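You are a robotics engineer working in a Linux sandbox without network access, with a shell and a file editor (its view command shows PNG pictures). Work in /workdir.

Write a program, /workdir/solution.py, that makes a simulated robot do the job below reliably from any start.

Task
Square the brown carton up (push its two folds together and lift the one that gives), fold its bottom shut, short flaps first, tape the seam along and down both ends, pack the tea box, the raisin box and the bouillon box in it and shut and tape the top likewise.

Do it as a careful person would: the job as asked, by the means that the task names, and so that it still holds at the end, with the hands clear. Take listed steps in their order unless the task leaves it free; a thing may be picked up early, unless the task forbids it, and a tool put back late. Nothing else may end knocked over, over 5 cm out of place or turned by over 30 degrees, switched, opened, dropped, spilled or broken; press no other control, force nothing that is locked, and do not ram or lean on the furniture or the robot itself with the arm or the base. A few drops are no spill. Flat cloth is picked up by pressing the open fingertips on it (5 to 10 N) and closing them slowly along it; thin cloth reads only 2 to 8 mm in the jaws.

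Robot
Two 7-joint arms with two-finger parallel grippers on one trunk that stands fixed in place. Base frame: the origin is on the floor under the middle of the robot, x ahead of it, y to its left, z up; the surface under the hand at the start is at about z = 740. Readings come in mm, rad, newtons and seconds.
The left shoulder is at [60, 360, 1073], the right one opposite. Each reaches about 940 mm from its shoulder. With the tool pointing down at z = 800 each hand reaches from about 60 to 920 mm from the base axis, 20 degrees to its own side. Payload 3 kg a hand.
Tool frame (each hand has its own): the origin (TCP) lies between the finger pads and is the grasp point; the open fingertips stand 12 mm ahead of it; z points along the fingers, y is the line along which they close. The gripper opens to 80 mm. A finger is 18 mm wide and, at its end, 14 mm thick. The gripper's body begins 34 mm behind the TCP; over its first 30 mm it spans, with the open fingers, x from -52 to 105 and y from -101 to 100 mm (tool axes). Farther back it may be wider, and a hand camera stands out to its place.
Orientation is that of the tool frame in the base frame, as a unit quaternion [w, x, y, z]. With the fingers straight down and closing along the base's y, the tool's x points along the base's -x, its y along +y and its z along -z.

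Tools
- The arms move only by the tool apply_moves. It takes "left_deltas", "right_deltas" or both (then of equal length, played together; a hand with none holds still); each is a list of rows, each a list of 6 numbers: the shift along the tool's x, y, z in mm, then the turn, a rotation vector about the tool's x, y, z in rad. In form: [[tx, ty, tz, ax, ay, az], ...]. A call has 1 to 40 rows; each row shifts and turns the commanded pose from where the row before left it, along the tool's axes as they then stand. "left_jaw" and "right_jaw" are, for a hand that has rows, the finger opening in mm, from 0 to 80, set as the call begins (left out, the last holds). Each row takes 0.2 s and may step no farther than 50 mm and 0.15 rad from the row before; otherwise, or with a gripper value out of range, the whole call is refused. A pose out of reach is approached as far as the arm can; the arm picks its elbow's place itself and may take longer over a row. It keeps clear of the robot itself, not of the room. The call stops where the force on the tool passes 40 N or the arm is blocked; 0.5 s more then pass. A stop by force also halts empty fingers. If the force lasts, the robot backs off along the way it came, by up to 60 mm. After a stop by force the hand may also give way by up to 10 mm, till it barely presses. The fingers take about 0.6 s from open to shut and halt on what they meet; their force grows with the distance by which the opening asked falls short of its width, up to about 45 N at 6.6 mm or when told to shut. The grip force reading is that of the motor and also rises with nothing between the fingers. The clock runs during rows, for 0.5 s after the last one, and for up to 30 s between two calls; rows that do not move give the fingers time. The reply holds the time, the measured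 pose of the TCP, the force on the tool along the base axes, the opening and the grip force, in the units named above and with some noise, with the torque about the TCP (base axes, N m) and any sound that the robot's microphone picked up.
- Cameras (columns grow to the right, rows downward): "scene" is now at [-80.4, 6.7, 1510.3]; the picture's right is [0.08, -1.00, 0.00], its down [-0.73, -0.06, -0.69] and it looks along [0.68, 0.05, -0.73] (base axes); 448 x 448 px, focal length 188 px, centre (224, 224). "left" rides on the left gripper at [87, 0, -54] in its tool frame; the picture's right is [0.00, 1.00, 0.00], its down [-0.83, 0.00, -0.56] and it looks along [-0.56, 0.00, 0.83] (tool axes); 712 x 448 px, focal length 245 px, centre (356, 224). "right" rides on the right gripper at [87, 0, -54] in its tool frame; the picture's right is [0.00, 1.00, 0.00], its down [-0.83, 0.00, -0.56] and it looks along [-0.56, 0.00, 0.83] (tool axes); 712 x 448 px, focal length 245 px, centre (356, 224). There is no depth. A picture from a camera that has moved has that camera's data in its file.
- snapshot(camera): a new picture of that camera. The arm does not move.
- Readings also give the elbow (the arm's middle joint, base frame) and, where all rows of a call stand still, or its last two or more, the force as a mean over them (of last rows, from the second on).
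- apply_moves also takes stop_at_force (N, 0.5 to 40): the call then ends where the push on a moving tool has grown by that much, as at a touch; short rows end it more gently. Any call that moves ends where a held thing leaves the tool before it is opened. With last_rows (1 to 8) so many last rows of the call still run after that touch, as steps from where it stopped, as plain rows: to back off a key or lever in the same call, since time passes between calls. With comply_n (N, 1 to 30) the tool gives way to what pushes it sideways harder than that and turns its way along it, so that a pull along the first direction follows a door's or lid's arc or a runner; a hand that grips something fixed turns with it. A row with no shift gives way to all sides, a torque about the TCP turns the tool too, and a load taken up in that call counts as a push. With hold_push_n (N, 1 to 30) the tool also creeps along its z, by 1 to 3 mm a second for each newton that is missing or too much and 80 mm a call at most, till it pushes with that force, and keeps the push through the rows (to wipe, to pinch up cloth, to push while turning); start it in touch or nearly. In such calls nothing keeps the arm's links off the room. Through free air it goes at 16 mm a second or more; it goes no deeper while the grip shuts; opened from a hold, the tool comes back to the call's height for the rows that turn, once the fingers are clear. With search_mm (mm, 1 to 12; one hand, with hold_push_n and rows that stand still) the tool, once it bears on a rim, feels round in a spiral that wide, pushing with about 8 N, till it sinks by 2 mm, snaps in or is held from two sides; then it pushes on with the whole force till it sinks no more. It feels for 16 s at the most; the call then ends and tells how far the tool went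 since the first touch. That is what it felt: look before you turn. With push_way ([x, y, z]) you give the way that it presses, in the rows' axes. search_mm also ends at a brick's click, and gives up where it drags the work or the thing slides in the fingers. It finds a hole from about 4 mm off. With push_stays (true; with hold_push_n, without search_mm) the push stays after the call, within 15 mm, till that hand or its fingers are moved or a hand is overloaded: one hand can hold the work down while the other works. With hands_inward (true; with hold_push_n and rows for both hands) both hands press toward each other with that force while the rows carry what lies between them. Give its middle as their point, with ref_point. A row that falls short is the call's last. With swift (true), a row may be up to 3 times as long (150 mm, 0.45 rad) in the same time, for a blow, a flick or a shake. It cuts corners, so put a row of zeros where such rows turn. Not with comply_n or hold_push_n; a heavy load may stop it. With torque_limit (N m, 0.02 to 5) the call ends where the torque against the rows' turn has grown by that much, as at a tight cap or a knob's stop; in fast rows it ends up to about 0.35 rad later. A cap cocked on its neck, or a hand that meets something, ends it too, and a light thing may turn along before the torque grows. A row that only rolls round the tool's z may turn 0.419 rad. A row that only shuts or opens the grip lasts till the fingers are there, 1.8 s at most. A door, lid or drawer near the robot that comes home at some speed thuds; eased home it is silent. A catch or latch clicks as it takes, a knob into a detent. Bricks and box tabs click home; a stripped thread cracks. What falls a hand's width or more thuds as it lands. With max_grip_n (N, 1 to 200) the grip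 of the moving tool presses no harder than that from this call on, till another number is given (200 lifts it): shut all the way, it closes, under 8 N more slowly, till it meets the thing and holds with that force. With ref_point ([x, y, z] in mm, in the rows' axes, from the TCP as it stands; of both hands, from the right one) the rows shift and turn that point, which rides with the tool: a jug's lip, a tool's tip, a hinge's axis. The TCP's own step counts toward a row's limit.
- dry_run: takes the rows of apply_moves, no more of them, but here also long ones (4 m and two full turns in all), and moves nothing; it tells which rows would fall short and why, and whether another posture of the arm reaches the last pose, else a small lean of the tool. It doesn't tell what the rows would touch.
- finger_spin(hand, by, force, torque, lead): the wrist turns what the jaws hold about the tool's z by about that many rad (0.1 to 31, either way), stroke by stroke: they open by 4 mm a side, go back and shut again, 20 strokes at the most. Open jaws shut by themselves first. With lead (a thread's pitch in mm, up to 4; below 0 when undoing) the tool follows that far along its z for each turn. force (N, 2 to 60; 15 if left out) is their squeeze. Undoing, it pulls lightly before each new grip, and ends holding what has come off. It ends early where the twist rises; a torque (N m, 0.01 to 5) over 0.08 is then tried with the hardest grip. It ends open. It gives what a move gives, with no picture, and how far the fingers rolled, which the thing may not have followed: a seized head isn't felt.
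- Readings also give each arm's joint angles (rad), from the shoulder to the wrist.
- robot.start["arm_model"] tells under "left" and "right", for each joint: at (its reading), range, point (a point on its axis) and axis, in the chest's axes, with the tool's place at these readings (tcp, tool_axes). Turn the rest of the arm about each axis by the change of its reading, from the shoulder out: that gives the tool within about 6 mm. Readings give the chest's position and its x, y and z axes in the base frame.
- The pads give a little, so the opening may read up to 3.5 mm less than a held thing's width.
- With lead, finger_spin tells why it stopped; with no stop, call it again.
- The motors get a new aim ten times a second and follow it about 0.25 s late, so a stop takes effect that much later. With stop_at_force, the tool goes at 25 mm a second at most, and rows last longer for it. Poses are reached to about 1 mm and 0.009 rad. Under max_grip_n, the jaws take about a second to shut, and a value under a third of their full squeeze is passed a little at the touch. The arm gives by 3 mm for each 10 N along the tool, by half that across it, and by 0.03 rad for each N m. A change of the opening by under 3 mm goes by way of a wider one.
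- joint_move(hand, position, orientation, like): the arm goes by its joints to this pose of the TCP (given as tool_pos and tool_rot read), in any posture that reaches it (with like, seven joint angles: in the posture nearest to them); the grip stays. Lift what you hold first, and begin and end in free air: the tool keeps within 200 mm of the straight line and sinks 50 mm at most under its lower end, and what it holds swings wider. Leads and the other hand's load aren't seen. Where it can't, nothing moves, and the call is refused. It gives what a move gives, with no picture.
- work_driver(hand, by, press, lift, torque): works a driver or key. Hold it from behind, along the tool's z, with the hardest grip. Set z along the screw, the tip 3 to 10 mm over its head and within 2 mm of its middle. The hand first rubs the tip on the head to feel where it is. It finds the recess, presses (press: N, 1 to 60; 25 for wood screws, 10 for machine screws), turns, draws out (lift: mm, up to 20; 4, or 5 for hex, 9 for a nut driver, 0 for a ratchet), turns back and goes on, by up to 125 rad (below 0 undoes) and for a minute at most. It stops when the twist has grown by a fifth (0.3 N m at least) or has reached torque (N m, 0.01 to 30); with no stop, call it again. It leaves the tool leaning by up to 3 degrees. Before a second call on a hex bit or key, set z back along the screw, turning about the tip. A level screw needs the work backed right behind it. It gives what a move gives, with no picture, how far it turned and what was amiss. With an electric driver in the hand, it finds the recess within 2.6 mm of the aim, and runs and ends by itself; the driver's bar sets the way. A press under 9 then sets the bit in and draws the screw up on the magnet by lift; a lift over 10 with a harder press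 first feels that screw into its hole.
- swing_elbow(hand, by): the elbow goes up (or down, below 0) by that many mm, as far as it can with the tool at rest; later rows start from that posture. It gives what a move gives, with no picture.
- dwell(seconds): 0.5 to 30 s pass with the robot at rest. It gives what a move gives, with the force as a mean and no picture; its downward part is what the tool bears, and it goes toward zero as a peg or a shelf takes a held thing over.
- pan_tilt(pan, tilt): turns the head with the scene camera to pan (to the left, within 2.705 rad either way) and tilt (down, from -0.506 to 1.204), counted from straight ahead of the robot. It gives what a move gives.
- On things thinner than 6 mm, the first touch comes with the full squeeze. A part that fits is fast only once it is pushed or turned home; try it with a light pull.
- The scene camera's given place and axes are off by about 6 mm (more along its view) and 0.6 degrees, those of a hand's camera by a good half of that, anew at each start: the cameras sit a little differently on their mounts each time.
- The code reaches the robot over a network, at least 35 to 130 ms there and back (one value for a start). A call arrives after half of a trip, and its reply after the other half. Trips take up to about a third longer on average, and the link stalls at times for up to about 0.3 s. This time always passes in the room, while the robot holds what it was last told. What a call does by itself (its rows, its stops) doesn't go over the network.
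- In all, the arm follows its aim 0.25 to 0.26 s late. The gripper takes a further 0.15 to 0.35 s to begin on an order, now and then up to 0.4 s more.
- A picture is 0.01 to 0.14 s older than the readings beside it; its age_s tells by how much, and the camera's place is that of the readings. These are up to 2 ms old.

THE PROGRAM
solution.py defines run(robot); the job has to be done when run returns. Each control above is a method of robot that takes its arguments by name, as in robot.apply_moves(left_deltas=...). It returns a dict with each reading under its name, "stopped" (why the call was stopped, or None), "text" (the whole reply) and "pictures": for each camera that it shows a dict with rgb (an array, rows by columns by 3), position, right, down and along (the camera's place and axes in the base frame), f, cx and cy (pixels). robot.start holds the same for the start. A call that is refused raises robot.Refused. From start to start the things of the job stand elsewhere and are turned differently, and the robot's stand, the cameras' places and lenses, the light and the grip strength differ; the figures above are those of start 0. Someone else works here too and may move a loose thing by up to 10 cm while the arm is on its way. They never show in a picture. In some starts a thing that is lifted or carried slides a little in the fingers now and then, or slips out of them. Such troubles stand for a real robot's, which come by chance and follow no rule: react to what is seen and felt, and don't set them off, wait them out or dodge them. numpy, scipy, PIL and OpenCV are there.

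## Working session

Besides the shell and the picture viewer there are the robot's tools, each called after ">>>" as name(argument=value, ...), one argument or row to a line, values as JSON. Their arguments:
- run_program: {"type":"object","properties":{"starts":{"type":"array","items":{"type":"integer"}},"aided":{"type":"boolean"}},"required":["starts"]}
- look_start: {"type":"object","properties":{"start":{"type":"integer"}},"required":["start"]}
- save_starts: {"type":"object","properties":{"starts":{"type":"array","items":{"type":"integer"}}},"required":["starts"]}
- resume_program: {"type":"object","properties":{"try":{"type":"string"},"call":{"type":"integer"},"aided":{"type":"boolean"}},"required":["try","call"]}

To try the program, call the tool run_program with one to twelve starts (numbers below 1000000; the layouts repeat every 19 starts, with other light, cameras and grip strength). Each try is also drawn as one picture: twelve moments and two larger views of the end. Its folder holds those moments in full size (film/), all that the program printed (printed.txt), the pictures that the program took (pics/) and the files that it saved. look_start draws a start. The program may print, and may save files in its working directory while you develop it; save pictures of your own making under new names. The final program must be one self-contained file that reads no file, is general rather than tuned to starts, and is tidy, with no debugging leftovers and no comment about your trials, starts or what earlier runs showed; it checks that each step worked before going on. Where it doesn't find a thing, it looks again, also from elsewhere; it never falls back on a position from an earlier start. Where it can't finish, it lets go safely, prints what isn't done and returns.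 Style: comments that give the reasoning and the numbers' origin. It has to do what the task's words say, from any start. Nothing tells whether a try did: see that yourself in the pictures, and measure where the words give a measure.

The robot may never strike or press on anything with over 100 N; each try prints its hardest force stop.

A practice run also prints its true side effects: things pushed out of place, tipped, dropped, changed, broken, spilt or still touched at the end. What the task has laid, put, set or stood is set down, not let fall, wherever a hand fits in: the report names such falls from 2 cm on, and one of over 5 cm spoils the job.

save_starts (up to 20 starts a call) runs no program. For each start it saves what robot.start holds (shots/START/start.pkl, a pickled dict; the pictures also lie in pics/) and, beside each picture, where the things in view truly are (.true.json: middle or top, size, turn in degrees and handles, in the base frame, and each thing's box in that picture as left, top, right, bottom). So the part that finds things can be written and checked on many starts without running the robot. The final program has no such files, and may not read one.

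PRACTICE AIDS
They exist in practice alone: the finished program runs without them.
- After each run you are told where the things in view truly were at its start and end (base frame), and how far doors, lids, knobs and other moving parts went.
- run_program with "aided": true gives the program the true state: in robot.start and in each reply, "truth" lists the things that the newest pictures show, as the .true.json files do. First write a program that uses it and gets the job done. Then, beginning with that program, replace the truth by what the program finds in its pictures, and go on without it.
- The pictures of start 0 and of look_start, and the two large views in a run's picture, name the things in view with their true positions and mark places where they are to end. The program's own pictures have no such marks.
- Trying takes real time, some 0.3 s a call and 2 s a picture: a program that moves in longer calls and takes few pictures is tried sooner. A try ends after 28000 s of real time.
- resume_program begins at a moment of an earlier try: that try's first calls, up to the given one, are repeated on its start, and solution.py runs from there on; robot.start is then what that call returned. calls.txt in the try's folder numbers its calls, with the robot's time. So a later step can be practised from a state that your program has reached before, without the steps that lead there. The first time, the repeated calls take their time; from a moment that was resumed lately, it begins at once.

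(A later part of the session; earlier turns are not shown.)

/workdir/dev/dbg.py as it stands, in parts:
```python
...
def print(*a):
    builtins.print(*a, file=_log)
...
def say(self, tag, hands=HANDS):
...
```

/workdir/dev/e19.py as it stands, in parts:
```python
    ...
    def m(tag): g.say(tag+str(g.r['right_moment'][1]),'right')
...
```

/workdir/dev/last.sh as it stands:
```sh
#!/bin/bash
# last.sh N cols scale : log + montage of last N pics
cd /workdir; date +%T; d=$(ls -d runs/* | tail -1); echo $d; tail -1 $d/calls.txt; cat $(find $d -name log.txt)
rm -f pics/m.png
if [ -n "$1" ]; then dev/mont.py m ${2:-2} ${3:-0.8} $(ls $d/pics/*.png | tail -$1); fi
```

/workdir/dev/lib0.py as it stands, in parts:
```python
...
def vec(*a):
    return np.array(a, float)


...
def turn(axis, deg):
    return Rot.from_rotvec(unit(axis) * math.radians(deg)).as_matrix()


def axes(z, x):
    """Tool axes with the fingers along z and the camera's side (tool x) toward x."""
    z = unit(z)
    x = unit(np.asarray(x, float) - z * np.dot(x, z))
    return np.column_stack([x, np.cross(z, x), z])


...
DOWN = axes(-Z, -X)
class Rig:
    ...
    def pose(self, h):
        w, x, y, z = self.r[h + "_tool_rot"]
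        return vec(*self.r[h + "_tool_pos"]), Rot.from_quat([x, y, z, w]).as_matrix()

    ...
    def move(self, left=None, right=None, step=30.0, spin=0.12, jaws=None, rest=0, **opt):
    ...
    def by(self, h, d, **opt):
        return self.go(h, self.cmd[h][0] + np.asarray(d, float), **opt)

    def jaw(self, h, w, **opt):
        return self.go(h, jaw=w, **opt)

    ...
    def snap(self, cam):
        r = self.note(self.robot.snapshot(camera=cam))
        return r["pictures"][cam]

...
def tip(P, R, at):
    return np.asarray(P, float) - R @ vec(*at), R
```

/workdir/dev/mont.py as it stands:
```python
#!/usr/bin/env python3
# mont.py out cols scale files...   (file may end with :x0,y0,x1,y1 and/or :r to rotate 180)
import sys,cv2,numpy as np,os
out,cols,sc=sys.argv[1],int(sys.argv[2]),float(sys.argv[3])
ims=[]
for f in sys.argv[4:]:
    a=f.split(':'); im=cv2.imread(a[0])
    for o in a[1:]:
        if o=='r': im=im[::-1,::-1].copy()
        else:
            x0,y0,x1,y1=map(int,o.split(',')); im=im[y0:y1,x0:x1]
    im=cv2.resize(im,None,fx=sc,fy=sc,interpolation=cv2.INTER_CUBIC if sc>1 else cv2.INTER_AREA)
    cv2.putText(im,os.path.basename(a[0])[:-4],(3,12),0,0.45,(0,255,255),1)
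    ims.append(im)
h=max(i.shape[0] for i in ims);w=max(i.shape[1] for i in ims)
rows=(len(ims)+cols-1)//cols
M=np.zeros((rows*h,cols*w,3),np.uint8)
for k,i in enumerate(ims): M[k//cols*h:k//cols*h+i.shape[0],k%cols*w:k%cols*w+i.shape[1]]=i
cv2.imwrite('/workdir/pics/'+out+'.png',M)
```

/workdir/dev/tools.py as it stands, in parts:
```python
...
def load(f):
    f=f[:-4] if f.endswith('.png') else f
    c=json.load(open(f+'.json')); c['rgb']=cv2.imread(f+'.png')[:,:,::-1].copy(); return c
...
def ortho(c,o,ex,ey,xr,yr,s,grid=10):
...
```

```bash
cd /workdir; ls runs; ls runs/001*/pics runs/002*/pics runs/003*/pics 2>/dev/null | head -60; ls runs/030_start13/pics; cat runs/030_start13/log.txt; tail -20 runs/030_start13/solution.py
```

```text
002_start1
003_start0
004_start13
005_start6
006_start13
007_start13
008_start13
009_start13
010_start13
011_start13
012_start13
013_start13
014_start13
015_start2
016_start2
017_start13
018_start13
019_start13
020_start13
021_start13
022_start13
023_start13
024_start13
025_start13
026_start13
027_start13
028_start13
029_start13
030_start13
031_start13
032_start13
033_start13
runs/002_start1/pics:
000_left.json
000_left.png
000_right.json
000_right.png
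000_scene.json
000_scene.png

runs/003_start0/pics:
000_left.json
000_left.png
000_right.json
000_right.png
000_scene.json
000_scene.png
003_right.json
003_right.png
005_right.json
005_right.png
009_right.json
009_right.png
012_right.json
012_right.png
016_right.json
016_right.png
018_right.json
018_right.png
020_scene.json
020_scene.png
128_scene.json
128_scene.png
134_left.json
134_left.png
136_left.json
136_left.png
138_left.json
138_left.png
140_left.json
140_left.png
143_left.json
143_left.png
145_left.json
145_left.png
147_left.json
147_left.png
150_left.json
150_left.png
    >> heard: rip
[181#2] press: R(667,4,1092)e(2,2,7)a2F(-2,1,10)w22 heard=rip | bouillon[813,333,756]y-7 carton[662,-80,866]y-2t90 Bb=90 Bt=0 Fb=90 Ft=2 Lt=0 LW=87 Rt=0 raisin[784,206,755]y-105 gun[713,-1,1068]y0t90 tea[642,246,760]y-97 
      [-1.7  0.6  9.7] [0.0, -0.75, -0.01]
    >> heard: rip
[183#3] roll: R(609,2,1090)e(4,0,5)a2F(0,0,3)w22 heard=rip | gun[655,-3,1068]y0t90 
      [ 0.4 -0.3  3. ] [-0.1, -0.63, -0.06]
    >> heard: rip, rip, rip
[190#5] roll: R(480,5,1089)e(5,3,3)a2F(0,-1,6)w22 heard=rip, rip, rip | carton[662,-78,866]y-2t90 Bt=1 gun[526,0,1067]y0t90 
      [ 0.  -0.7  6.2] [-0.12, -0.86, -0.04]
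    >> heard: rip
[193#7] past: R(439,3,1094)e(4,1,0)F(0,0,-5)w22 heard=rip | Lb=90 gun[483,-2,1069]y0t90 
      [ 0.4  0.2 -4.9] [0.0, 0.29, -0.02]
[195#9] down: R(439,4,1065)e(4,2,1)F(0,0,-4)w22 | gun[483,-2,1040]y0t90 
      [-0.1 -0.3 -4.5] [0.04, 0.29, -0.02]
[198#11] down: R(444,4,1041)e(4,2,1)F(0,0,-4)w22 | gun[488,-2,1015]y0t90 
      [ 0.1  0.  -4.1] [0.0, 0.29, 0.01]
[200#13] in: R(459,4,1034)e(5,2,0)F(-1,0,-4)w22 | carton[673,-78,866]y-1t90 Ft=1 gun[503,-1,1009]y0t90 
      [-0.9 -0.1 -4.5] [0.0, 0.25, -0.03]
[202#15] in: R(465,4,1036)e(5,2,2)F(0,0,-4)w22 | carton[680,-78,866]y-1t90 gun[509,-1,1011]y0t90 
      [-0.2 -0.2 -4.4] [0.04, 0.3, -0.04]
[208#17] tilt: R(534,4,1056)e(4,2,1)F(0,0,-4)w22 | carton[691,-78,866]y0t90 gun[560,-2,1012]y-2t90 
      [-0.1 -0.2 -3.6] [0.05, 0.14, -0.01]
    >> heard: snap
[211#19] away: R(494,4,1056)e(4,2,2)F(-2,0,-4)w22 heard=snap | gun[519,-1,1012]y-1t90 
      [-1.5 -0.5 -3.5] [0.02, 0.16, 0.0]
def edge_fold(H,n,phi,lean=55,pre=4,over=14):
    R=leaning(n,lean); t=math.radians(phi); m=math.cos(t)*n+math.sin(t)*Z; d=-math.sin(t)*n+math.cos(t)*Z
    if phi<=90-lean+10: return tip(H+(75-pre)*d+2*m,R,(-9,0,12-over))
def gp(x,z,lam=40,y=2): return tip([x,y,z],turn(Y,-lam)@axes(Y,Z),(-187,-33,0))
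def hold_pose(x,y,z,yaw,lean=45): return tip([x,y,z],leaning(flat(90+yaw),lean),(9,0,12))

def run(robot):
    g = Rig(robot); g.snap('scene')
    def m(tag): g.say(tag,'right'); print('     ',g.force('right'),g.r['right_moment'])
    g.move(right=gp(760,921),step=4); m('press')
    g.move(right=gp(700,921),step=8); m('roll')
    g.move(left=[hold_pose(620,30,990,15),(vec(570,110,1015),leaning(Y,35))])
    g.move(right=[gp(690,921),gp(570,921)],step=8,rest=3); m('roll'); g.snap('left')
    g.move(right=[gp(560,926),gp(530,930)],step=5,rest=3); m('past'); g.snap('left')
    g.move(right=[gp(530,900)],step=5,rest=3); m('down'); g.snap('left')
    g.move(right=[gp(535,875)],step=5,rest=3); m('down'); g.snap('left')
    g.move(right=[gp(549,870)],step=3,rest=3); m('in'); g.snap('left')
    g.move(right=[gp(555,870,40)],step=3,rest=3); m('in'); g.snap('left')
    g.move(right=[gp(530,865,10)],step=3,rest=3); m('tilt'); g.snap('left')
    g.move(right=[gp(490,865,10)],step=6,rest=3); m('away'); g.snap('left')
```

View /workdir/pics/all_scene.png

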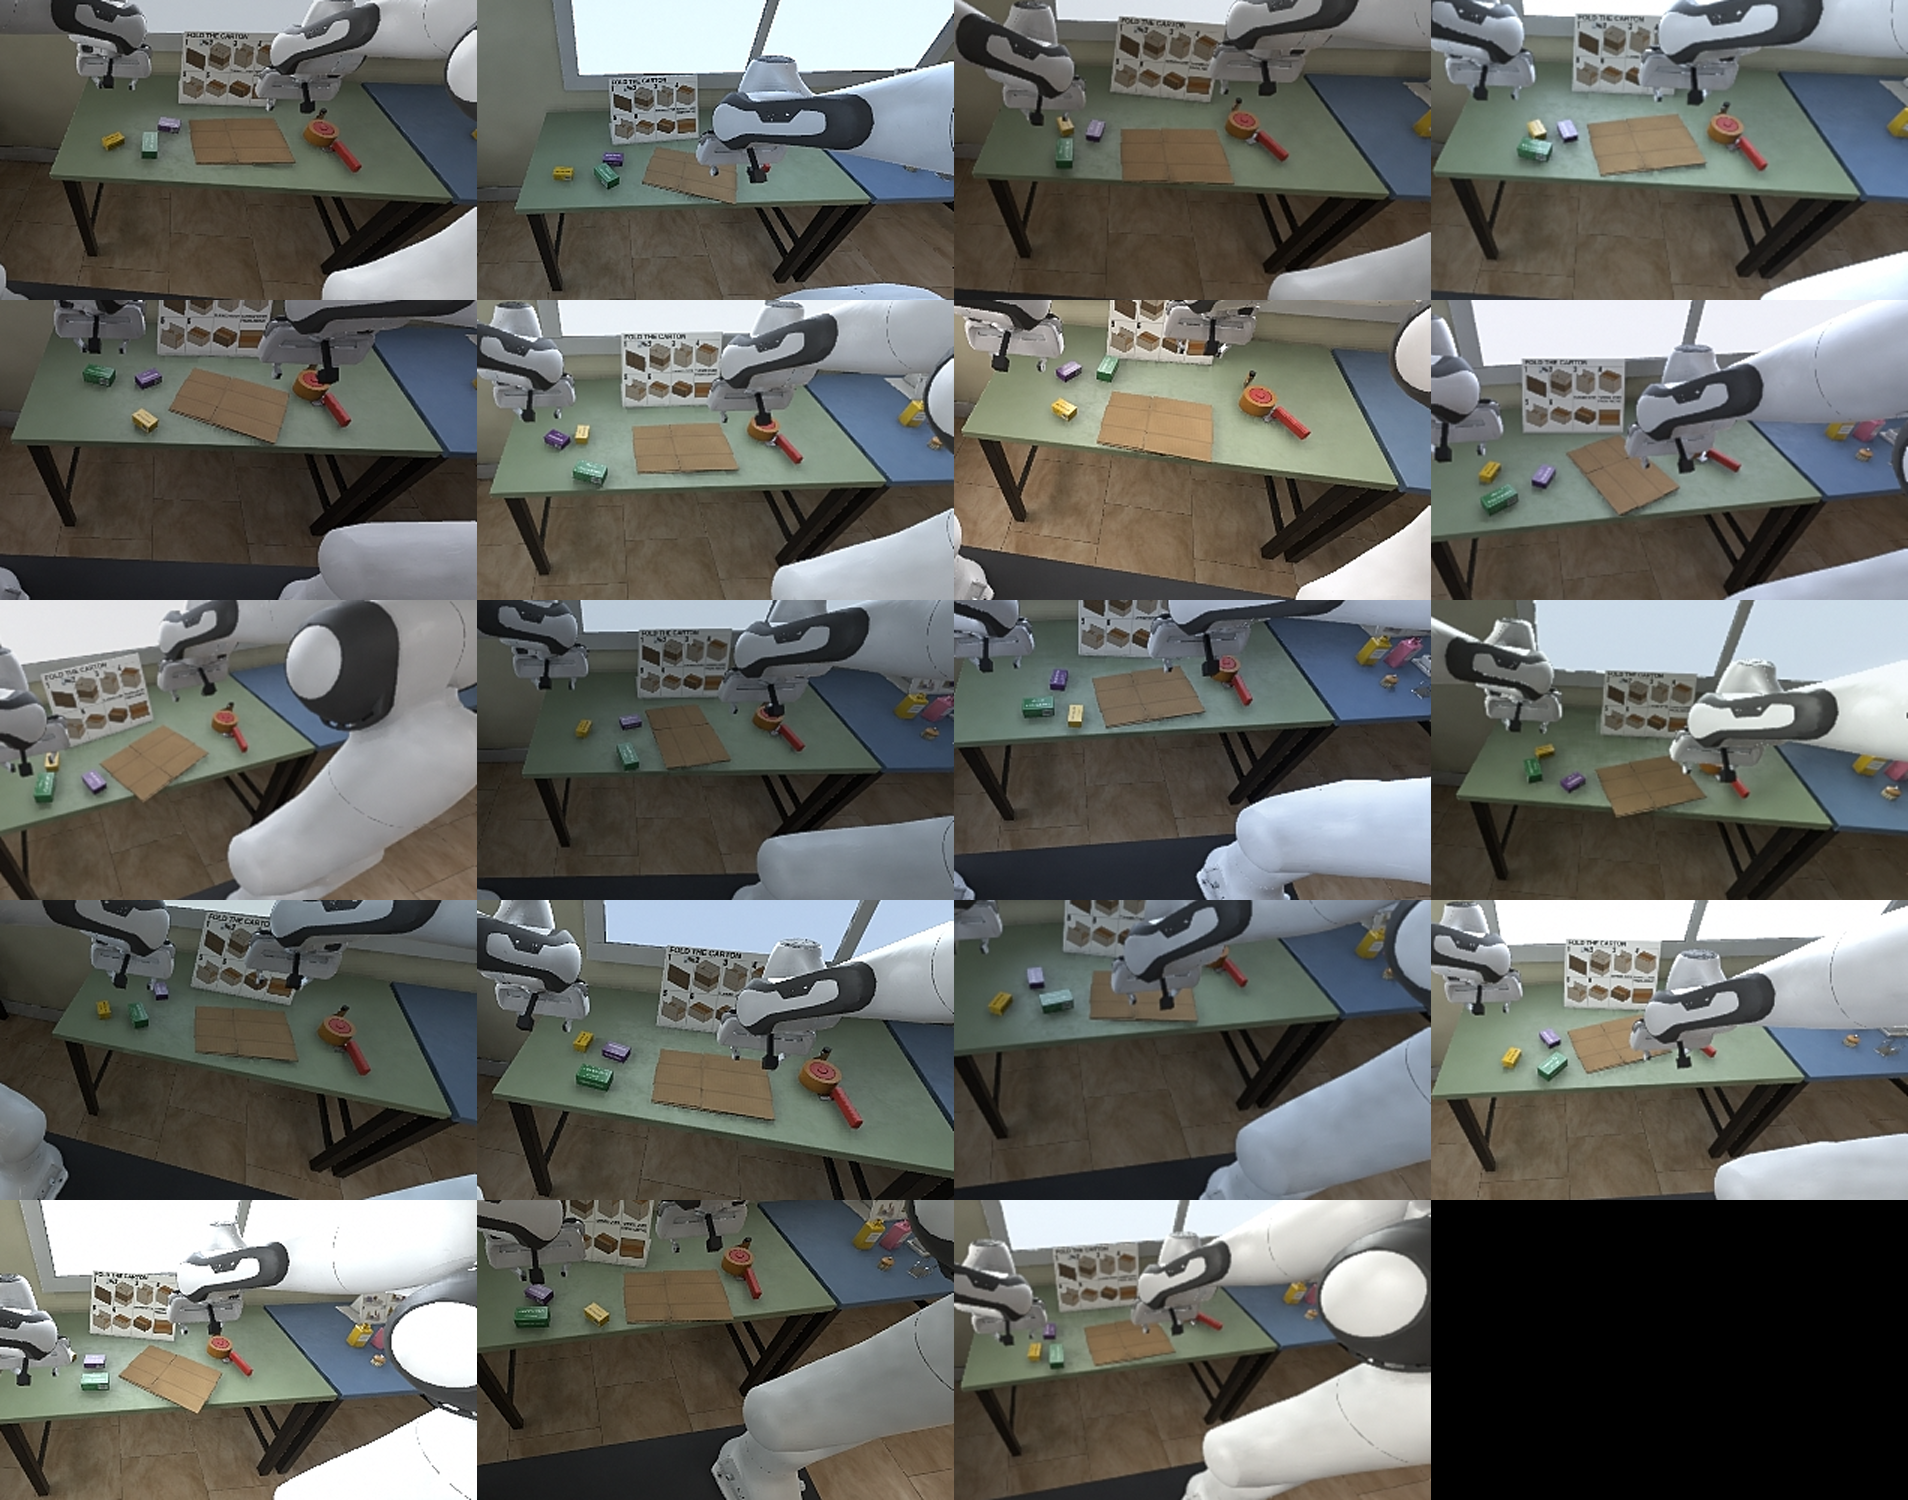

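```bash
cd /workdir; tail -32 runs/033_start13/calls.txt | cut -c1-200; dev/mont.py m 3 0.6 $(ls runs/030_start13/pics/1[3-5]*left.png | tail -8)
```

```text
89 167.7 s snapshot
90 171.6 s apply_moves
91 175.4 s apply_moves
92 178.5 s apply_moves
93 178.6 s snapshot
94 179.4 s apply_moves
95 183.4 s apply_moves
96 185.1 s apply_moves
97 187.5 s apply_moves
98 194.9 s apply_moves
99 196.9 s apply_moves
100 198.9 s apply_moves
101 202.2 s apply_moves
102 205.6 s apply_moves
103 210.0 s apply_moves
104 211.2 s apply_moves
105 212.8 s apply_moves
106 214.2 s apply_moves
107 215.7 s apply_moves
108 217.8 s apply_moves
109 219.8 s apply_moves
110 221.6 s apply_moves
111 222.8 s apply_moves
112 223.6 s apply_moves
113 224.5 s apply_moves
114 225.5 s apply_moves
115 227.9 s apply_moves
116 228.0 s snapshot
117 231.3 s apply_moves
118 231.4 s snapshot
119 237.7 s apply_moves
120 237.8 s snapshot
```

View /workdir/pics/m.png

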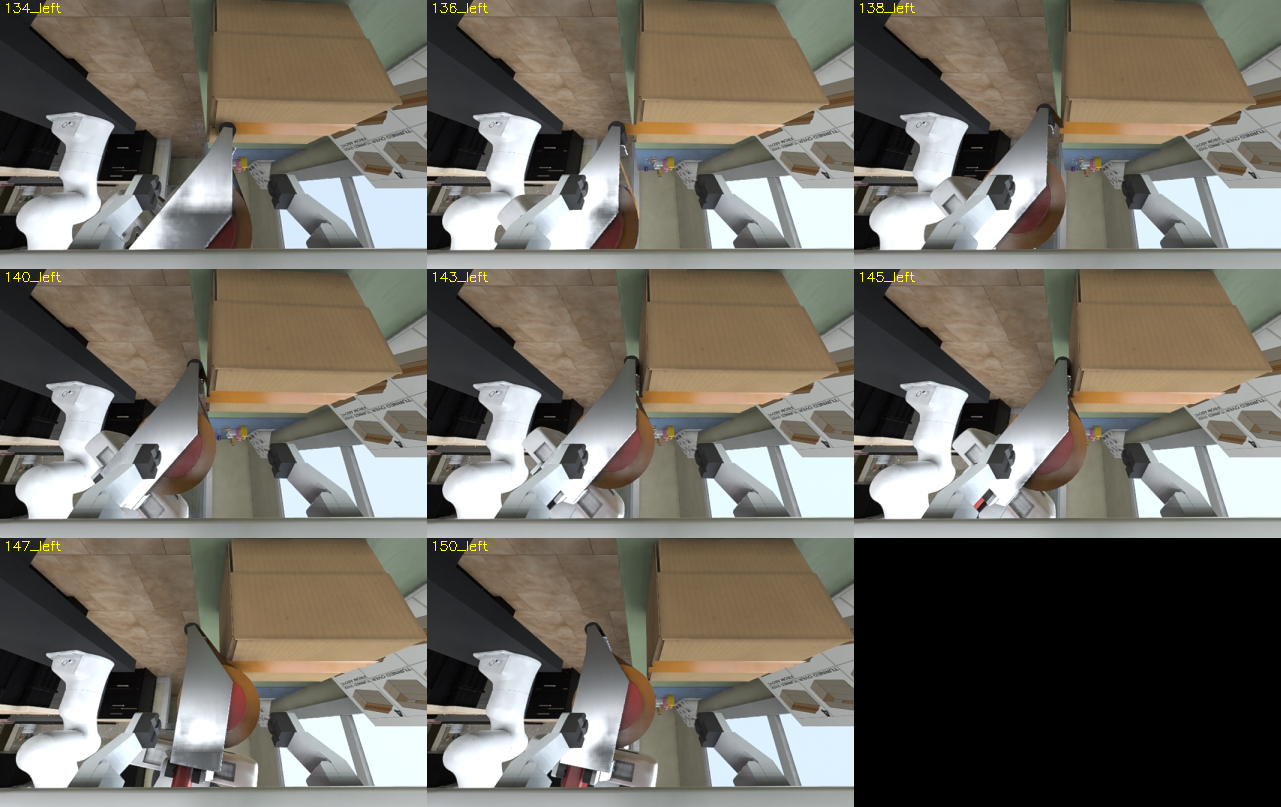

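```bash
cd /workdir/dev; ls ../runs/026_start13/pics ../runs/025_start13/pics; cat > /tmp/a.py <<E
import sys; sys.path.insert(0,'/workdir/dev')
from tools import *
import glob,math
f=sorted(glob.glob('/workdir/runs/026_start13/pics/*right.png'))[-1]
c=load(f); a=math.radians(10)
ims=[ortho(c,[754,-466,z],[math.cos(a),math.sin(a),0],[-math.sin(a),math.cos(a),0],(-170,180),(-90,90),3,20) for z in (795,745)]
cv2.imwrite('/workdir/pics/m.png',np.vstack(ims))
E
python3 /tmp/a.py
```

```text
../runs/025_start13/pics:
096_scene.json
096_scene.png
097_scene.json
097_scene.png
103_right.json
103_right.png

../runs/026_start13/pics:
108_scene.json
108_scene.png
115_right.json
115_right.png
120_scene.json
120_scene.png
```

View /workdir/pics/m.png

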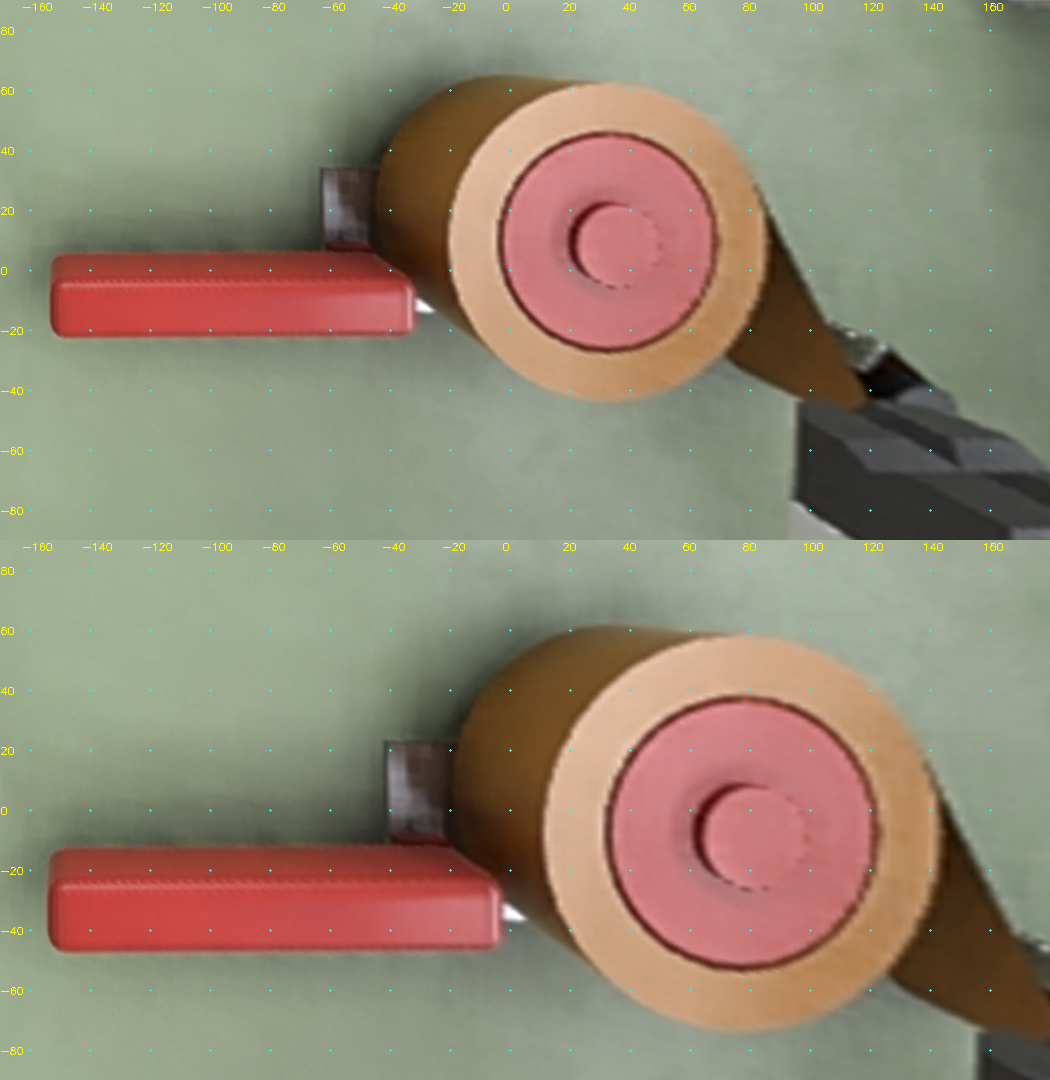

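```bash
cd /workdir/dev; cat > c2.py <<'E'

def flat(deg): return vec(math.cos(math.radians(deg)),math.sin(math.radians(deg)),0)
def sin(d): return math.sin(math.radians(d))
def cos(d): return math.cos(math.radians(d))
def leaning(out,lean): return axes(-cos(lean)*Z-sin(lean)*out,out)
SIDES=(('left',1),('right',-1))
def chain(ps): return {h:[p[h] for p in ps] for h in ps[0]}
class Frame:
    def __init__(s,x,y,yaw=0): s.p=vec(x,y,0); s.R=turn(Z,yaw); s.yaw=yaw
    def __call__(s,pose): return s.p+s.R@pose[0], s.R@pose[1]
FINGER=np.array([(a,0,c) for a in (-9,9) for c in np.arange(-34,12.1,0.5)])
def at_flap(H,n,phi,r,R,side=1):
    d=-sin(phi)*n+cos(phi)*Z; m=side*(cos(phi)*n+sin(phi)*Z)
    mid=R@vec(0,0,12); rel=FINGER@R.T-mid; rel=rel[r+rel@d<=75]
    return H+r*d+((-rel@m).max()+2)*m-mid,R
def clamp(F,x,z,half,psi,lean=45):
    return {h:F(tip(vec(x,s*half,z),turn(Y,psi)@leaning(s*Y,lean),(-9,0,12))) for h,s in SIDES}
def gp(x,z,lam=40,y=2): return tip([x,y,z],turn(Y,-lam)@axes(Y,Z),(-187,-33,0))
def hold_pose(x,y,z,yaw,lean=45): return tip([x,y,z],leaning(flat(90+yaw),lean),(9,0,12))
def where(g):
    g.snap('scene'); T=g.truth
    L,R=vec(*T['brown carton left wall']['centre']),vec(*T['brown carton right wall']['centre'])
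    if T['brown carton left wall']['t']!=g.r['time'] or T['brown carton right wall']['t']!=g.r['time']: print('   (stale)')
    c=(L+R)/2; d=L-R; yaw=(math.degrees(math.atan2(d[1],d[0]))+45)%90-45
    print('   at',c,round(yaw,1)); return Frame(c[0],c[1],yaw)
E
cat > e20.py <<'E'

def run(robot):
    g = Rig(robot); g.snap('scene')
    G=lambda x,z,l: gp(x,z,l,-3)
    for x in (500,480,470,460,450,440,420):
        g.move(right=G(x,868,55),step=10)
        if g.r.get('heard'): g.say(f'cut{x} ','right'); break
    g.move(left=hold_pose(700,120,1030,15),right=gp(560,900,40,-250))
    Rg=turn(Z,10); P=vec(754,-466,769)+Rg@vec(-45,-17.5,0)
    g.move(right=[(P+vec(-50,0,200),Rg@DOWN),(P+20*Z,Rg@DOWN)]); g.move(right=(P-4*Z,None),stop_at_force=4); g.say('gun down','right')
    g.jaw('right',60); g.by('right',[0,0,200]); F=where(g); F=Frame(F.p[0],F.p[1]); g.say('free')
    g.move(**chain([clamp(F,0,1000,200,0),clamp(F,0,866,130,50),clamp(F,0,866,90,50)]),jaws={'left':50,'right':50})
    g.move(**clamp(F,0,866,73,50),step=4); g.say('sq')
    g.move(**chain([clamp(F,-f/9,746+126*cos(f)+109*sin(f),73,50-f) for f in range(0,91,6)]+[clamp(F,-10,849,73,-40)]),step=8); g.say('sw1')
    g.move(**chain([clamp(F,-10,849,s,-40) for s in (78,83,95)]+[clamp(F,2,849,95,p) for p in range(-40,51,6)]+[clamp(F,2,849,s,50) for s in (88,83,78,73)])); g.say('sq')
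    g.move(**chain([clamp(F,2-f/5,746+109*cos(f)+65*sin(f),73,50-f) for f in range(0,91,6)]+[clamp(F,-16,805,73,-40)]),step=8); g.say('sw2')
    g.move(**chain([clamp(F,-16,805,s,-40) for s in (78,83,95)]+[clamp(F,-16,900,100,-20),clamp(F,-16,960,120,0,25)]),jaws=None); F=where(g); g.say('up')
    def longs(phi,r,side,lean,dz=0): return {h:F(at_flap(vec(0,s*76.5,844+dz),s*Y,phi,r,leaning(s*Y,lean),side)) for h,s in SIDES}
    g.move(**chain([longs(15,58,-1,25,50),longs(15,58,-1,25)]),jaws={'left':80,'right':80}); g.say('in')
    g.move(**chain([longs(-p,56,-1,25) for p in range(-10,126,5)]),step=8); g.say('flared')
    g.move(**chain([longs(-p,56,-1,25) for p in range(125,20,-15)]+[longs(-30,56,-1,25,80)])); F=where(g); g.say('rest')
    def shorts(phi,r,side,lf,ln,dz=0): return {h:F(at_flap(vec(s*106.5,0,840+dz),s*X,phi,r,leaning(s*X,l),side)) for (h,s),l in zip(SIDES,(lf,ln))}
    a=shorts(15,58,-1,-5,25,60)
    g.move(left=[(a['left'][0]+[0,90,0],a['left'][1]),a['left']],right=[(a['right'][0]+[0,-90,0],a['right'][1]),a['right']]); g.say('over')
    g.move(**shorts(15,58,-1,-5,25),step=15); g.say('in')
    g.move(**chain([shorts(-p,55,-1,-5,25) for p in range(-10,106,5)]),step=8); g.say('flared')
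    g.move(**chain([shorts(-p,55,-1,-5,25) for p in range(105,20,-15)]+[shorts(-30,55,-1,-5,25,80)])); F=where(g); g.say('rest'); g.snap('left'); g.snap('right')
    print(g.r['left_joint angles'],g.r['right_joint angles'])
E
cat lib0.py dbg.py c2.py e20.py > ../solution.py
```

```text
(no output)
```

>>> resume_program(
  try="033_start13",
  call=107,
  aided=true,
)

```text
start 13: the program crashed; ended at 275 s after 23 calls; force stops 0; side effects: none; picture: runs/034_start13/film.png
truly, at the start (base frame, mm): brown carton middle [720.0, -45.0, 742.0], turned -90.0 degrees; tea box middle [642.0, 246.0, 760.0], turned -97.0 degrees; brown carton inside top [675.0, -45.0, 818.0], turned -90.0 degrees; raisin box middle [784.0, 206.0, 755.0], turned -105.0 degrees; bouillon box middle [813.0, 333.0, 756.0], turned -7.0 degrees; brown carton back bottom flap middle [631.0, -195.0, 751.0], turned to 0.0 degrees (shut 90.0, open 0.0); brown carton back wall middle [720.0, -195.0, 751.0], turned to 178.0 degrees (shut 90.0, open 0.0); brown carton front bottom flap middle [631.0, -45.0, 742.0], turned to 0.0 degrees (shut 90.0, open 0.0); brown carton left bottom flap middle [635.0, -15.0, 748.0], turned to 0.0 degrees (shut 90.0, open 0.0); brown carton left wall middle [720.0, -15.0, 748.0], turned to 2.0 degrees (shut 90.0, open 0.0); brown carton back top flap middle [809.0, -195.0, 751.0], turned to 0.0 degrees (shut 90.0, open 0.0); brown carton front top flap middle [809.0, -45.0, 742.0], turned to 0.0 degrees (shut 90.0, open 0.0); brown carton left top flap middle [805.0, -15.0, 748.0], turned to 0.0 degrees (shut 90.0, open 0.0); red tape gun middle [754.0, -466.0, 769.0], turned 10.0 degrees
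truly, at the end (base frame, mm): brown carton middle [650.0, -63.0, 792.0], turned 180.0 degrees; tea box middle [645.0, 261.0, 760.0], turned -97.0 degrees; raisin box middle [784.0, 206.0, 755.0], turned -105.0 degrees; bouillon box middle [813.0, 333.0, 756.0], turned -7.0 degrees; brown carton left top flap middle [753.0, 14.0, 877.0], turned to 0.9 degrees (shut 90.0, open 0.0); brown carton right top flap middle [540.0, 14.0, 877.0], turned to 0.0 degrees (shut 90.0, open 0.0); brown carton front top flap middle [650.0, -96.0, 862.0], turned to -60.5 degrees (shut 90.0, open 0.0); brown carton left wall middle [753.0, 14.0, 792.0], turned to 87.4 degrees (shut 90.0, open 0.0); brown carton back top flap middle [643.0, 126.0, 857.0], turned to -68.9 degrees (shut 90.0, open 0.0); brown carton right wall middle [540.0, 14.0, 792.0], turned to 87.4 degrees (shut 90.0, open 0.0); brown carton back wall middle [643.0, 90.0, 792.0], turned to 92.6 degrees (shut 90.0, open 0.0); brown carton left bottom flap middle [715.0, 12.0, 746.0], turned to 89.9 degrees (shut 90.0, open 0.0); brown carton back bottom flap middle [643.0, 52.0, 742.0], turned to 90.2 degrees (shut 90.0, open 0.0); leaflet middle [1079.0, -120.0, 873.0], turned -90.0 degrees
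truly, parts that move: brown carton back bottom flap turns from 90 (shut) to 0 (open) degrees: 0 at the start, 0 to 90.3 on the way, 90.2 at the end; brown carton back wall turns from 90 (shut) to 0 (open) degrees: 178 at the start, 92.5 to 178 on the way, 92.6 at the end; brown carton front bottom flap turns from 90 (shut) to 0 (open) degrees: 0 at the start, 0 to 90.3 on the way, 90.3 at the end; brown carton left bottom flap turns from 90 (shut) to 0 (open) degrees: 0 at the start, 0 to 90 on the way, 89.9 at the end; brown carton left wall turns from 90 (shut) to 0 (open) degrees: 2 at the start, 2 to 87.5 on the way, 87.4 at the end; brown carton back top flap turns from 90 (shut) to 0 (open) degrees: 0 at the start, -133.2 to 1.6 on the way, -68.9 at the end; brown carton front top flap turns from 90 (shut) to 0 (open) degrees: 0 at the start, -118.6 to 3.2 on the way, -60.5 at the end; brown carton left top flap turns from 90 (shut) to 0 (open) degrees: 0 at the start, 0 to 0.9 on the way, 0.9 at the end
Traceback (most recent call last):
  File "solution.py", line 252, in run
    g.move(left=[(a['left'][0]+[0,90,0],a['left'][1]),a['left']],right=[(a['right'][0]+[0,-90,0],a['right'][1]),a['right']]); g.say('over')
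    ~~~~~~^^^^^^^^^^^^^^^^^^^^^^^^^^^^^^^^^^^^^^^^^^^^^^^^^^^^^^^^^^^^^^^^^^^^^^^^^^^^^^^^^^^^^^^^^^^^^^^^^^^^^^^^^^^^^^^^^^
  File "solution.py", line 102, in move
    raise RuntimeError("abort")
RuntimeError: abort
```

```bash
cd /workdir; dev/last.sh 2 2 0.8
```

```text
17:09:23
runs/034_start13
130 274.9 s apply_moves
[220#5] cut460 : R(326,-4,1003)F(0,0,-3)w23 heard=snap | bouillon[813,333,756]y-7 carton[663,-78,866]y-2t90 Bb=90 Bt=1 Fb=90 Ft=1 Lt=0 LW=87 Rt=0 raisin[784,206,755]y-105 tea[642,246,760]y-97 
[230#8] gun down: R(715,-490,766)F(0,0,-3)w22 | carton[660,-66,866]y-2t90 Ft=-2 gun[760,-464,771]y10t1 
   at [666.  11. 866.] -2.1
[233#11] free: L(700,123,1035)e(0,1,-10)F(0,0,0)w80 R(713,-492,968)F(0,0,0)w60 | gun[760,-464,769]y10 
[240#13] sq: L(668,105,856)e(1,6,-11)F(-3,13,3)w50 R(671,-82,868)e(3,-5,1)F(2,-14,-1)w50 | carton[662,-66,866]y-1t90 Ft=-1 
[245#14] sw1: L(656,107,842)e(1,8,-9)F(3,11,3)w51 R(652,-80,854)e(-2,-3,4)F(-2,-8,8)w50 | carton[652,-63,849]y92t92 Lt=1 
[250#15] sq: L(669,105,841)e(-1,6,-10)F(-2,11,1)w50 R(671,-82,850)e(2,-5,0)F(3,-12,0)w50 | carton[654,-66,849]y79t93 
[255#16] sw2: L(649,105,806)e(1,6,0)a4F(-3,7,21)w50 R(649,-82,810)e(1,-5,3)F(0,-11,4)w50 | carton[650,-65,792]y180t90 tea[643,247,760]y-97t1 
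   at [645.  11. 792.] 0.0
[258#18] up: L(650,144,956)e(0,-1,-12)F(0,0,0)w50 R(648,-124,968)F(0,1,0)w50 | carton[648,-65,792]y180t90 Lb=90 tea[645,261,760]y-97 
[260#19] in: L(645,51,892)e(0,0,-12)F(0,0,0)w80 R(645,-29,904)F(1,0,0)w80 | 
[267#20] flared: L(644,143,818)e(-1,3,-8)F(0,0,5)w80 R(646,-120,827)F(-1,-2,4)w80 | carton[650,-61,792]y-180t90 Bt=-133 Ft=-119 
   at [646.5  14.  792. ] 0.0
[270#22] rest: L(647,111,977)e(2,0,-12)F(0,1,0)w80 R(646,-86,988)F(0,-1,0)w80 | carton[650,-63,792]y180t90 Bt=-69 Ft=-60 
    >> right hand out of reach, approached as far as the arm can: row 17 (row 17: the arm would meet the other arm; short by 21.0 mm and 0.0 rad)
[275#23] ABORT: L(725,14,954)F(0,0,0)w80 R(579,-2,960)F(0,0,0)w80 | 
```

```bash
cd /workdir/dev; ls ../runs/022_start13/pics | head; cat > /tmp/a.py <<E
import sys; sys.path.insert(0,'/workdir/dev')
from tools import *
import glob,math
fs=sorted(glob.glob('/workdir/runs/022_start13/pics/*left.png'))[:2]
ims=[ortho(load(f),[600,-60,1080],[-1,0,0],[0,0,1],(-130,130),(-20,200),3,20) for f in fs]
cv2.imwrite('/workdir/pics/m.png',np.hstack(ims))
E
python3 /tmp/a.py
```

```text
060_scene.json
060_scene.png
064_left.json
064_left.png
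066_left.json
066_left.png
072_right.json
072_right.png
076_right.json
076_right.png
```

View /workdir/pics/m.png

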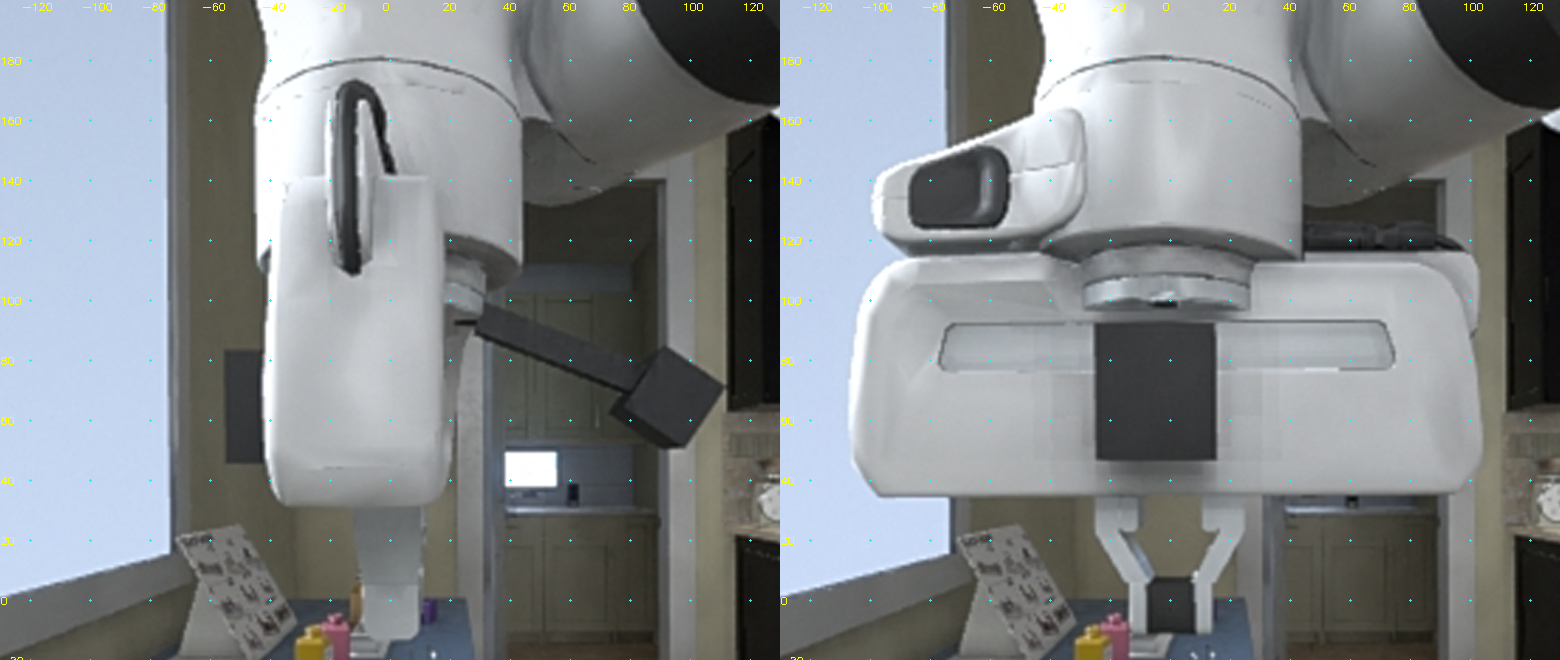

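```bash
cd /workdir/dev; cat >> c2.py <<'E'
def longs(F,zh,phi,r,side,lean,dz=0): return {h:F(at_flap(vec(0,s*76.5,zh+dz),s*Y,phi,r,leaning(s*Y,lean),side)) for h,s in SIDES}
def shorts(F,zh,phi,r,side,dz=0):
    s_=106.5-r*sin(phi)+side*11
    L=(np.interp(s_,[70,180],[22,-4]),28)
    return {h:F(at_flap(vec(s*106.5,0,zh-4+dz),s*X,phi,r,leaning(s*X,l),side)) for (h,s),l in zip(SIDES,L)}
E
cat > e21.py <<'E'

def run(robot):
    g = Rig(robot); F=where(g); zh=844
    a=shorts(F,zh,15,58,-1,60)
    g.move(left=[(a['left'][0]+[0,90,0],a['left'][1]),a['left']],right=[(a['right'][0]+[0,-90,0],a['right'][1]),a['right']]); g.say('over')
    g.move(**shorts(F,zh,15,58,-1),step=15); g.say('in')
    g.move(**chain([shorts(F,zh,-p,55,-1) for p in range(-10,121,5)]),step=8); g.say('flared')
    g.move(**chain([shorts(F,zh,-p,55,-1) for p in range(120,20,-15)]+[shorts(F,zh,-30,55,-1,80)])); F=where(g); g.say('rest'); g.snap('left')
    g.move(right=(vec(600,-300,1000),DOWN),left=(vec(720,200,980),leaning(Y,0)))
    for name,s in (('raisin box',1),('bouillon box',-1),('tea box',0)):
        F=where(g); e=g.truth[name]; u=flat(e['yaw']); u=u*np.sign(u@flat(120)); R=leaning(u,-12); hgt=e['size'][2]
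        P=vec(*e['centre'][:2],740+hgt+2)
        g.move(left=[(vec(P[0],P[1],950),R),(P+30*Z,R),(P,R)],jaws={'left':e['size'][1]+22}); g.jaw('left',0,max_grip_n=25); g.say('grip','left')
        T=turn(Y,-22*s); R2=T@leaning(Y,-12)
        z0=748+4+(hgt+2)*cos(22*s)+e['size'][1]/2*abs(sin(22*s))-(0 if s else 3)
        g.move(left=[(vec(P[0],P[1],950),R),F((vec(48*s,-2,950),R2)),F((vec(48*s,-2,z0+30),R2))]); 
        g.move(left=F((vec(48*s,-2,z0),R2)),stop_at_force=6); g.say('low','left')
        g.jaw('left',e['size'][1]+10); g.say('let','left'); g.by('left',[0,0,950-z0]); g.snap('left'); g.say('up','left')
    F=where(g)
    a=shorts(F,zh,-75,60,1,70)
    g.move(left=[(a['left'][0]+[0,90,40],a['left'][1]),a['left']],right=[(a['right'][0]+[0,-90,40],a['right'][1]),a['right']],jaws={'left':60,'right':60}); g.say('over')
    g.move(**shorts(F,zh,-75,60,1),step=15); g.say('out')
    g.move(**chain([shorts(F,zh,p,np.interp(p,[0,90],[60,50]),1) for p in range(-75,116,5)]),step=8); g.say('folded')
    g.move(**chain([shorts(F,zh,p,50,1) for p in range(115,30,-15)]+[shorts(F,zh,30,55,1,70)])); F=where(g); g.say('rest'); g.snap('left')
E
cat lib0.py dbg.py c2.py e21.py > ../solution.py
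```

```text
(no output)
```

>>> resume_program(
  try="034_start13",
  call=129,
  aided=true,
)

```text
start 13: the program crashed; ended at 274 s after 2 calls; force stops 0; side effects: none; picture: runs/035_start13/film.png
truly, at the start (base frame, mm): brown carton middle [720.0, -45.0, 742.0], turned -90.0 degrees; tea box middle [642.0, 246.0, 760.0], turned -97.0 degrees; brown carton inside top [675.0, -45.0, 818.0], turned -90.0 degrees; raisin box middle [784.0, 206.0, 755.0], turned -105.0 degrees; bouillon box middle [813.0, 333.0, 756.0], turned -7.0 degrees; brown carton back bottom flap middle [631.0, -195.0, 751.0], turned to 0.0 degrees (shut 90.0, open 0.0); brown carton back wall middle [720.0, -195.0, 751.0], turned to 178.0 degrees (shut 90.0, open 0.0); brown carton front bottom flap middle [631.0, -45.0, 742.0], turned to 0.0 degrees (shut 90.0, open 0.0); brown carton left bottom flap middle [635.0, -15.0, 748.0], turned to 0.0 degrees (shut 90.0, open 0.0); brown carton left wall middle [720.0, -15.0, 748.0], turned to 2.0 degrees (shut 90.0, open 0.0); brown carton back top flap middle [809.0, -195.0, 751.0], turned to 0.0 degrees (shut 90.0, open 0.0); brown carton front top flap middle [809.0, -45.0, 742.0], turned to 0.0 degrees (shut 90.0, open 0.0); brown carton left top flap middle [805.0, -15.0, 748.0], turned to 0.0 degrees (shut 90.0, open 0.0); red tape gun middle [754.0, -466.0, 769.0], turned 10.0 degrees
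truly, at the end (base frame, mm): brown carton middle [650.0, -63.0, 792.0], turned 180.0 degrees; tea box middle [645.0, 261.0, 760.0], turned -97.0 degrees; raisin box middle [784.0, 206.0, 755.0], turned -105.0 degrees; bouillon box middle [813.0, 333.0, 756.0], turned -7.0 degrees; brown carton right top flap middle [540.0, 14.0, 877.0], turned to 0.0 degrees (shut 90.0, open 0.0); brown carton left top flap middle [753.0, 14.0, 877.0], turned to 0.9 degrees (shut 90.0, open 0.0); brown carton back top flap middle [643.0, 126.0, 857.0], turned to -68.9 degrees (shut 90.0, open 0.0); brown carton front top flap middle [650.0, -96.0, 862.0], turned to -60.5 degrees (shut 90.0, open 0.0); brown carton right wall middle [540.0, 14.0, 792.0], turned to 87.4 degrees (shut 90.0, open 0.0); brown carton left wall middle [753.0, 14.0, 792.0], turned to 87.4 degrees (shut 90.0, open 0.0); brown carton back wall middle [643.0, 90.0, 792.0], turned to 92.6 degrees (shut 90.0, open 0.0); brown carton left bottom flap middle [715.0, 12.0, 746.0], turned to 89.9 degrees (shut 90.0, open 0.0); brown carton back bottom flap middle [643.0, 52.0, 742.0], turned to 90.2 degrees (shut 90.0, open 0.0); leaflet middle [1079.0, -120.0, 873.0], turned -90.0 degrees
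truly, parts that move: brown carton back bottom flap turns from 90 (shut) to 0 (open) degrees: 0 at the start, 0 to 90.3 on the way, 90.2 at the end; brown carton back wall turns from 90 (shut) to 0 (open) degrees: 178 at the start, 92.6 to 178 on the way, 92.6 at the end; brown carton front bottom flap turns from 90 (shut) to 0 (open) degrees: 0 at the start, 0 to 90.3 on the way, 90.2 at the end; brown carton left bottom flap turns from 90 (shut) to 0 (open) degrees: 0 at the start, 0 to 89.9 on the way, 89.9 at the end; brown carton left wall turns from 90 (shut) to 0 (open) degrees: 2 at the start, 2 to 87.4 on the way, 87.4 at the end; brown carton back top flap turns from 90 (shut) to 0 (open) degrees: 0 at the start, -68.9 to 0 on the way, -68.9 at the end; brown carton front top flap turns from 90 (shut) to 0 (open) degrees: 0 at the start, -60.5 to 0 on the way, -60.5 at the end; brown carton left top flap turns from 90 (shut) to 0 (open) degrees: 0 at the start, 0 to 0.9 on the way, 0.9 at the end
Traceback (most recent call last):
  File "solution.py", line 238, in run
    g.move(left=[(a['left'][0]+[0,90,0],a['left'][1]),a['left']],right=[(a['right'][0]+[0,-90,0],a['right'][1]),a['right']]); g.say('over')
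    ~~~~~~^^^^^^^^^^^^^^^^^^^^^^^^^^^^^^^^^^^^^^^^^^^^^^^^^^^^^^^^^^^^^^^^^^^^^^^^^^^^^^^^^^^^^^^^^^^^^^^^^^^^^^^^^^^^^^^^^^
  File "solution.py", line 102, in move
    raise RuntimeError("abort")
RuntimeError: abort
```

```bash
cd /workdir; dev/last.sh; d=$(ls -d runs/* | tail -1); dev/mont.py m 2 0.7 $(ls $d/pics/*left.png | tail -4)
```

```text
17:13:14
runs/035_start13
131 274.4 s apply_moves
   at [646.5  14.  792. ] 0.0
    >> left hand out of reach, approached as far as the arm can: row 17 (row 17: the arm is stretched; short by 21.0 mm and 0.0 rad)
[274#2] ABORT: L(716,35,962)F(0,0,-1)w80 R(580,16,960)F(2,-1,0)w80 | bouillon[813,333,756]y-7 carton[650,-63,792]y180t90 Bb=90 Bt=-69 Ft=-60 Lb=90 Lt=1 LW=87 Rt=0 raisin[784,206,755]y-105 tea[645,261,760]y-97 ls: cannot access 'runs/035_start13/pics/*left.png': No such file or directory
Traceback (most recent call last):
  File "/workdir/dev/mont.py", line 15, in <module>
    h=max(i.shape[0] for i in ims);w=max(i.shape[1] for i in ims)
ValueError: max() iterable argument is empty
```

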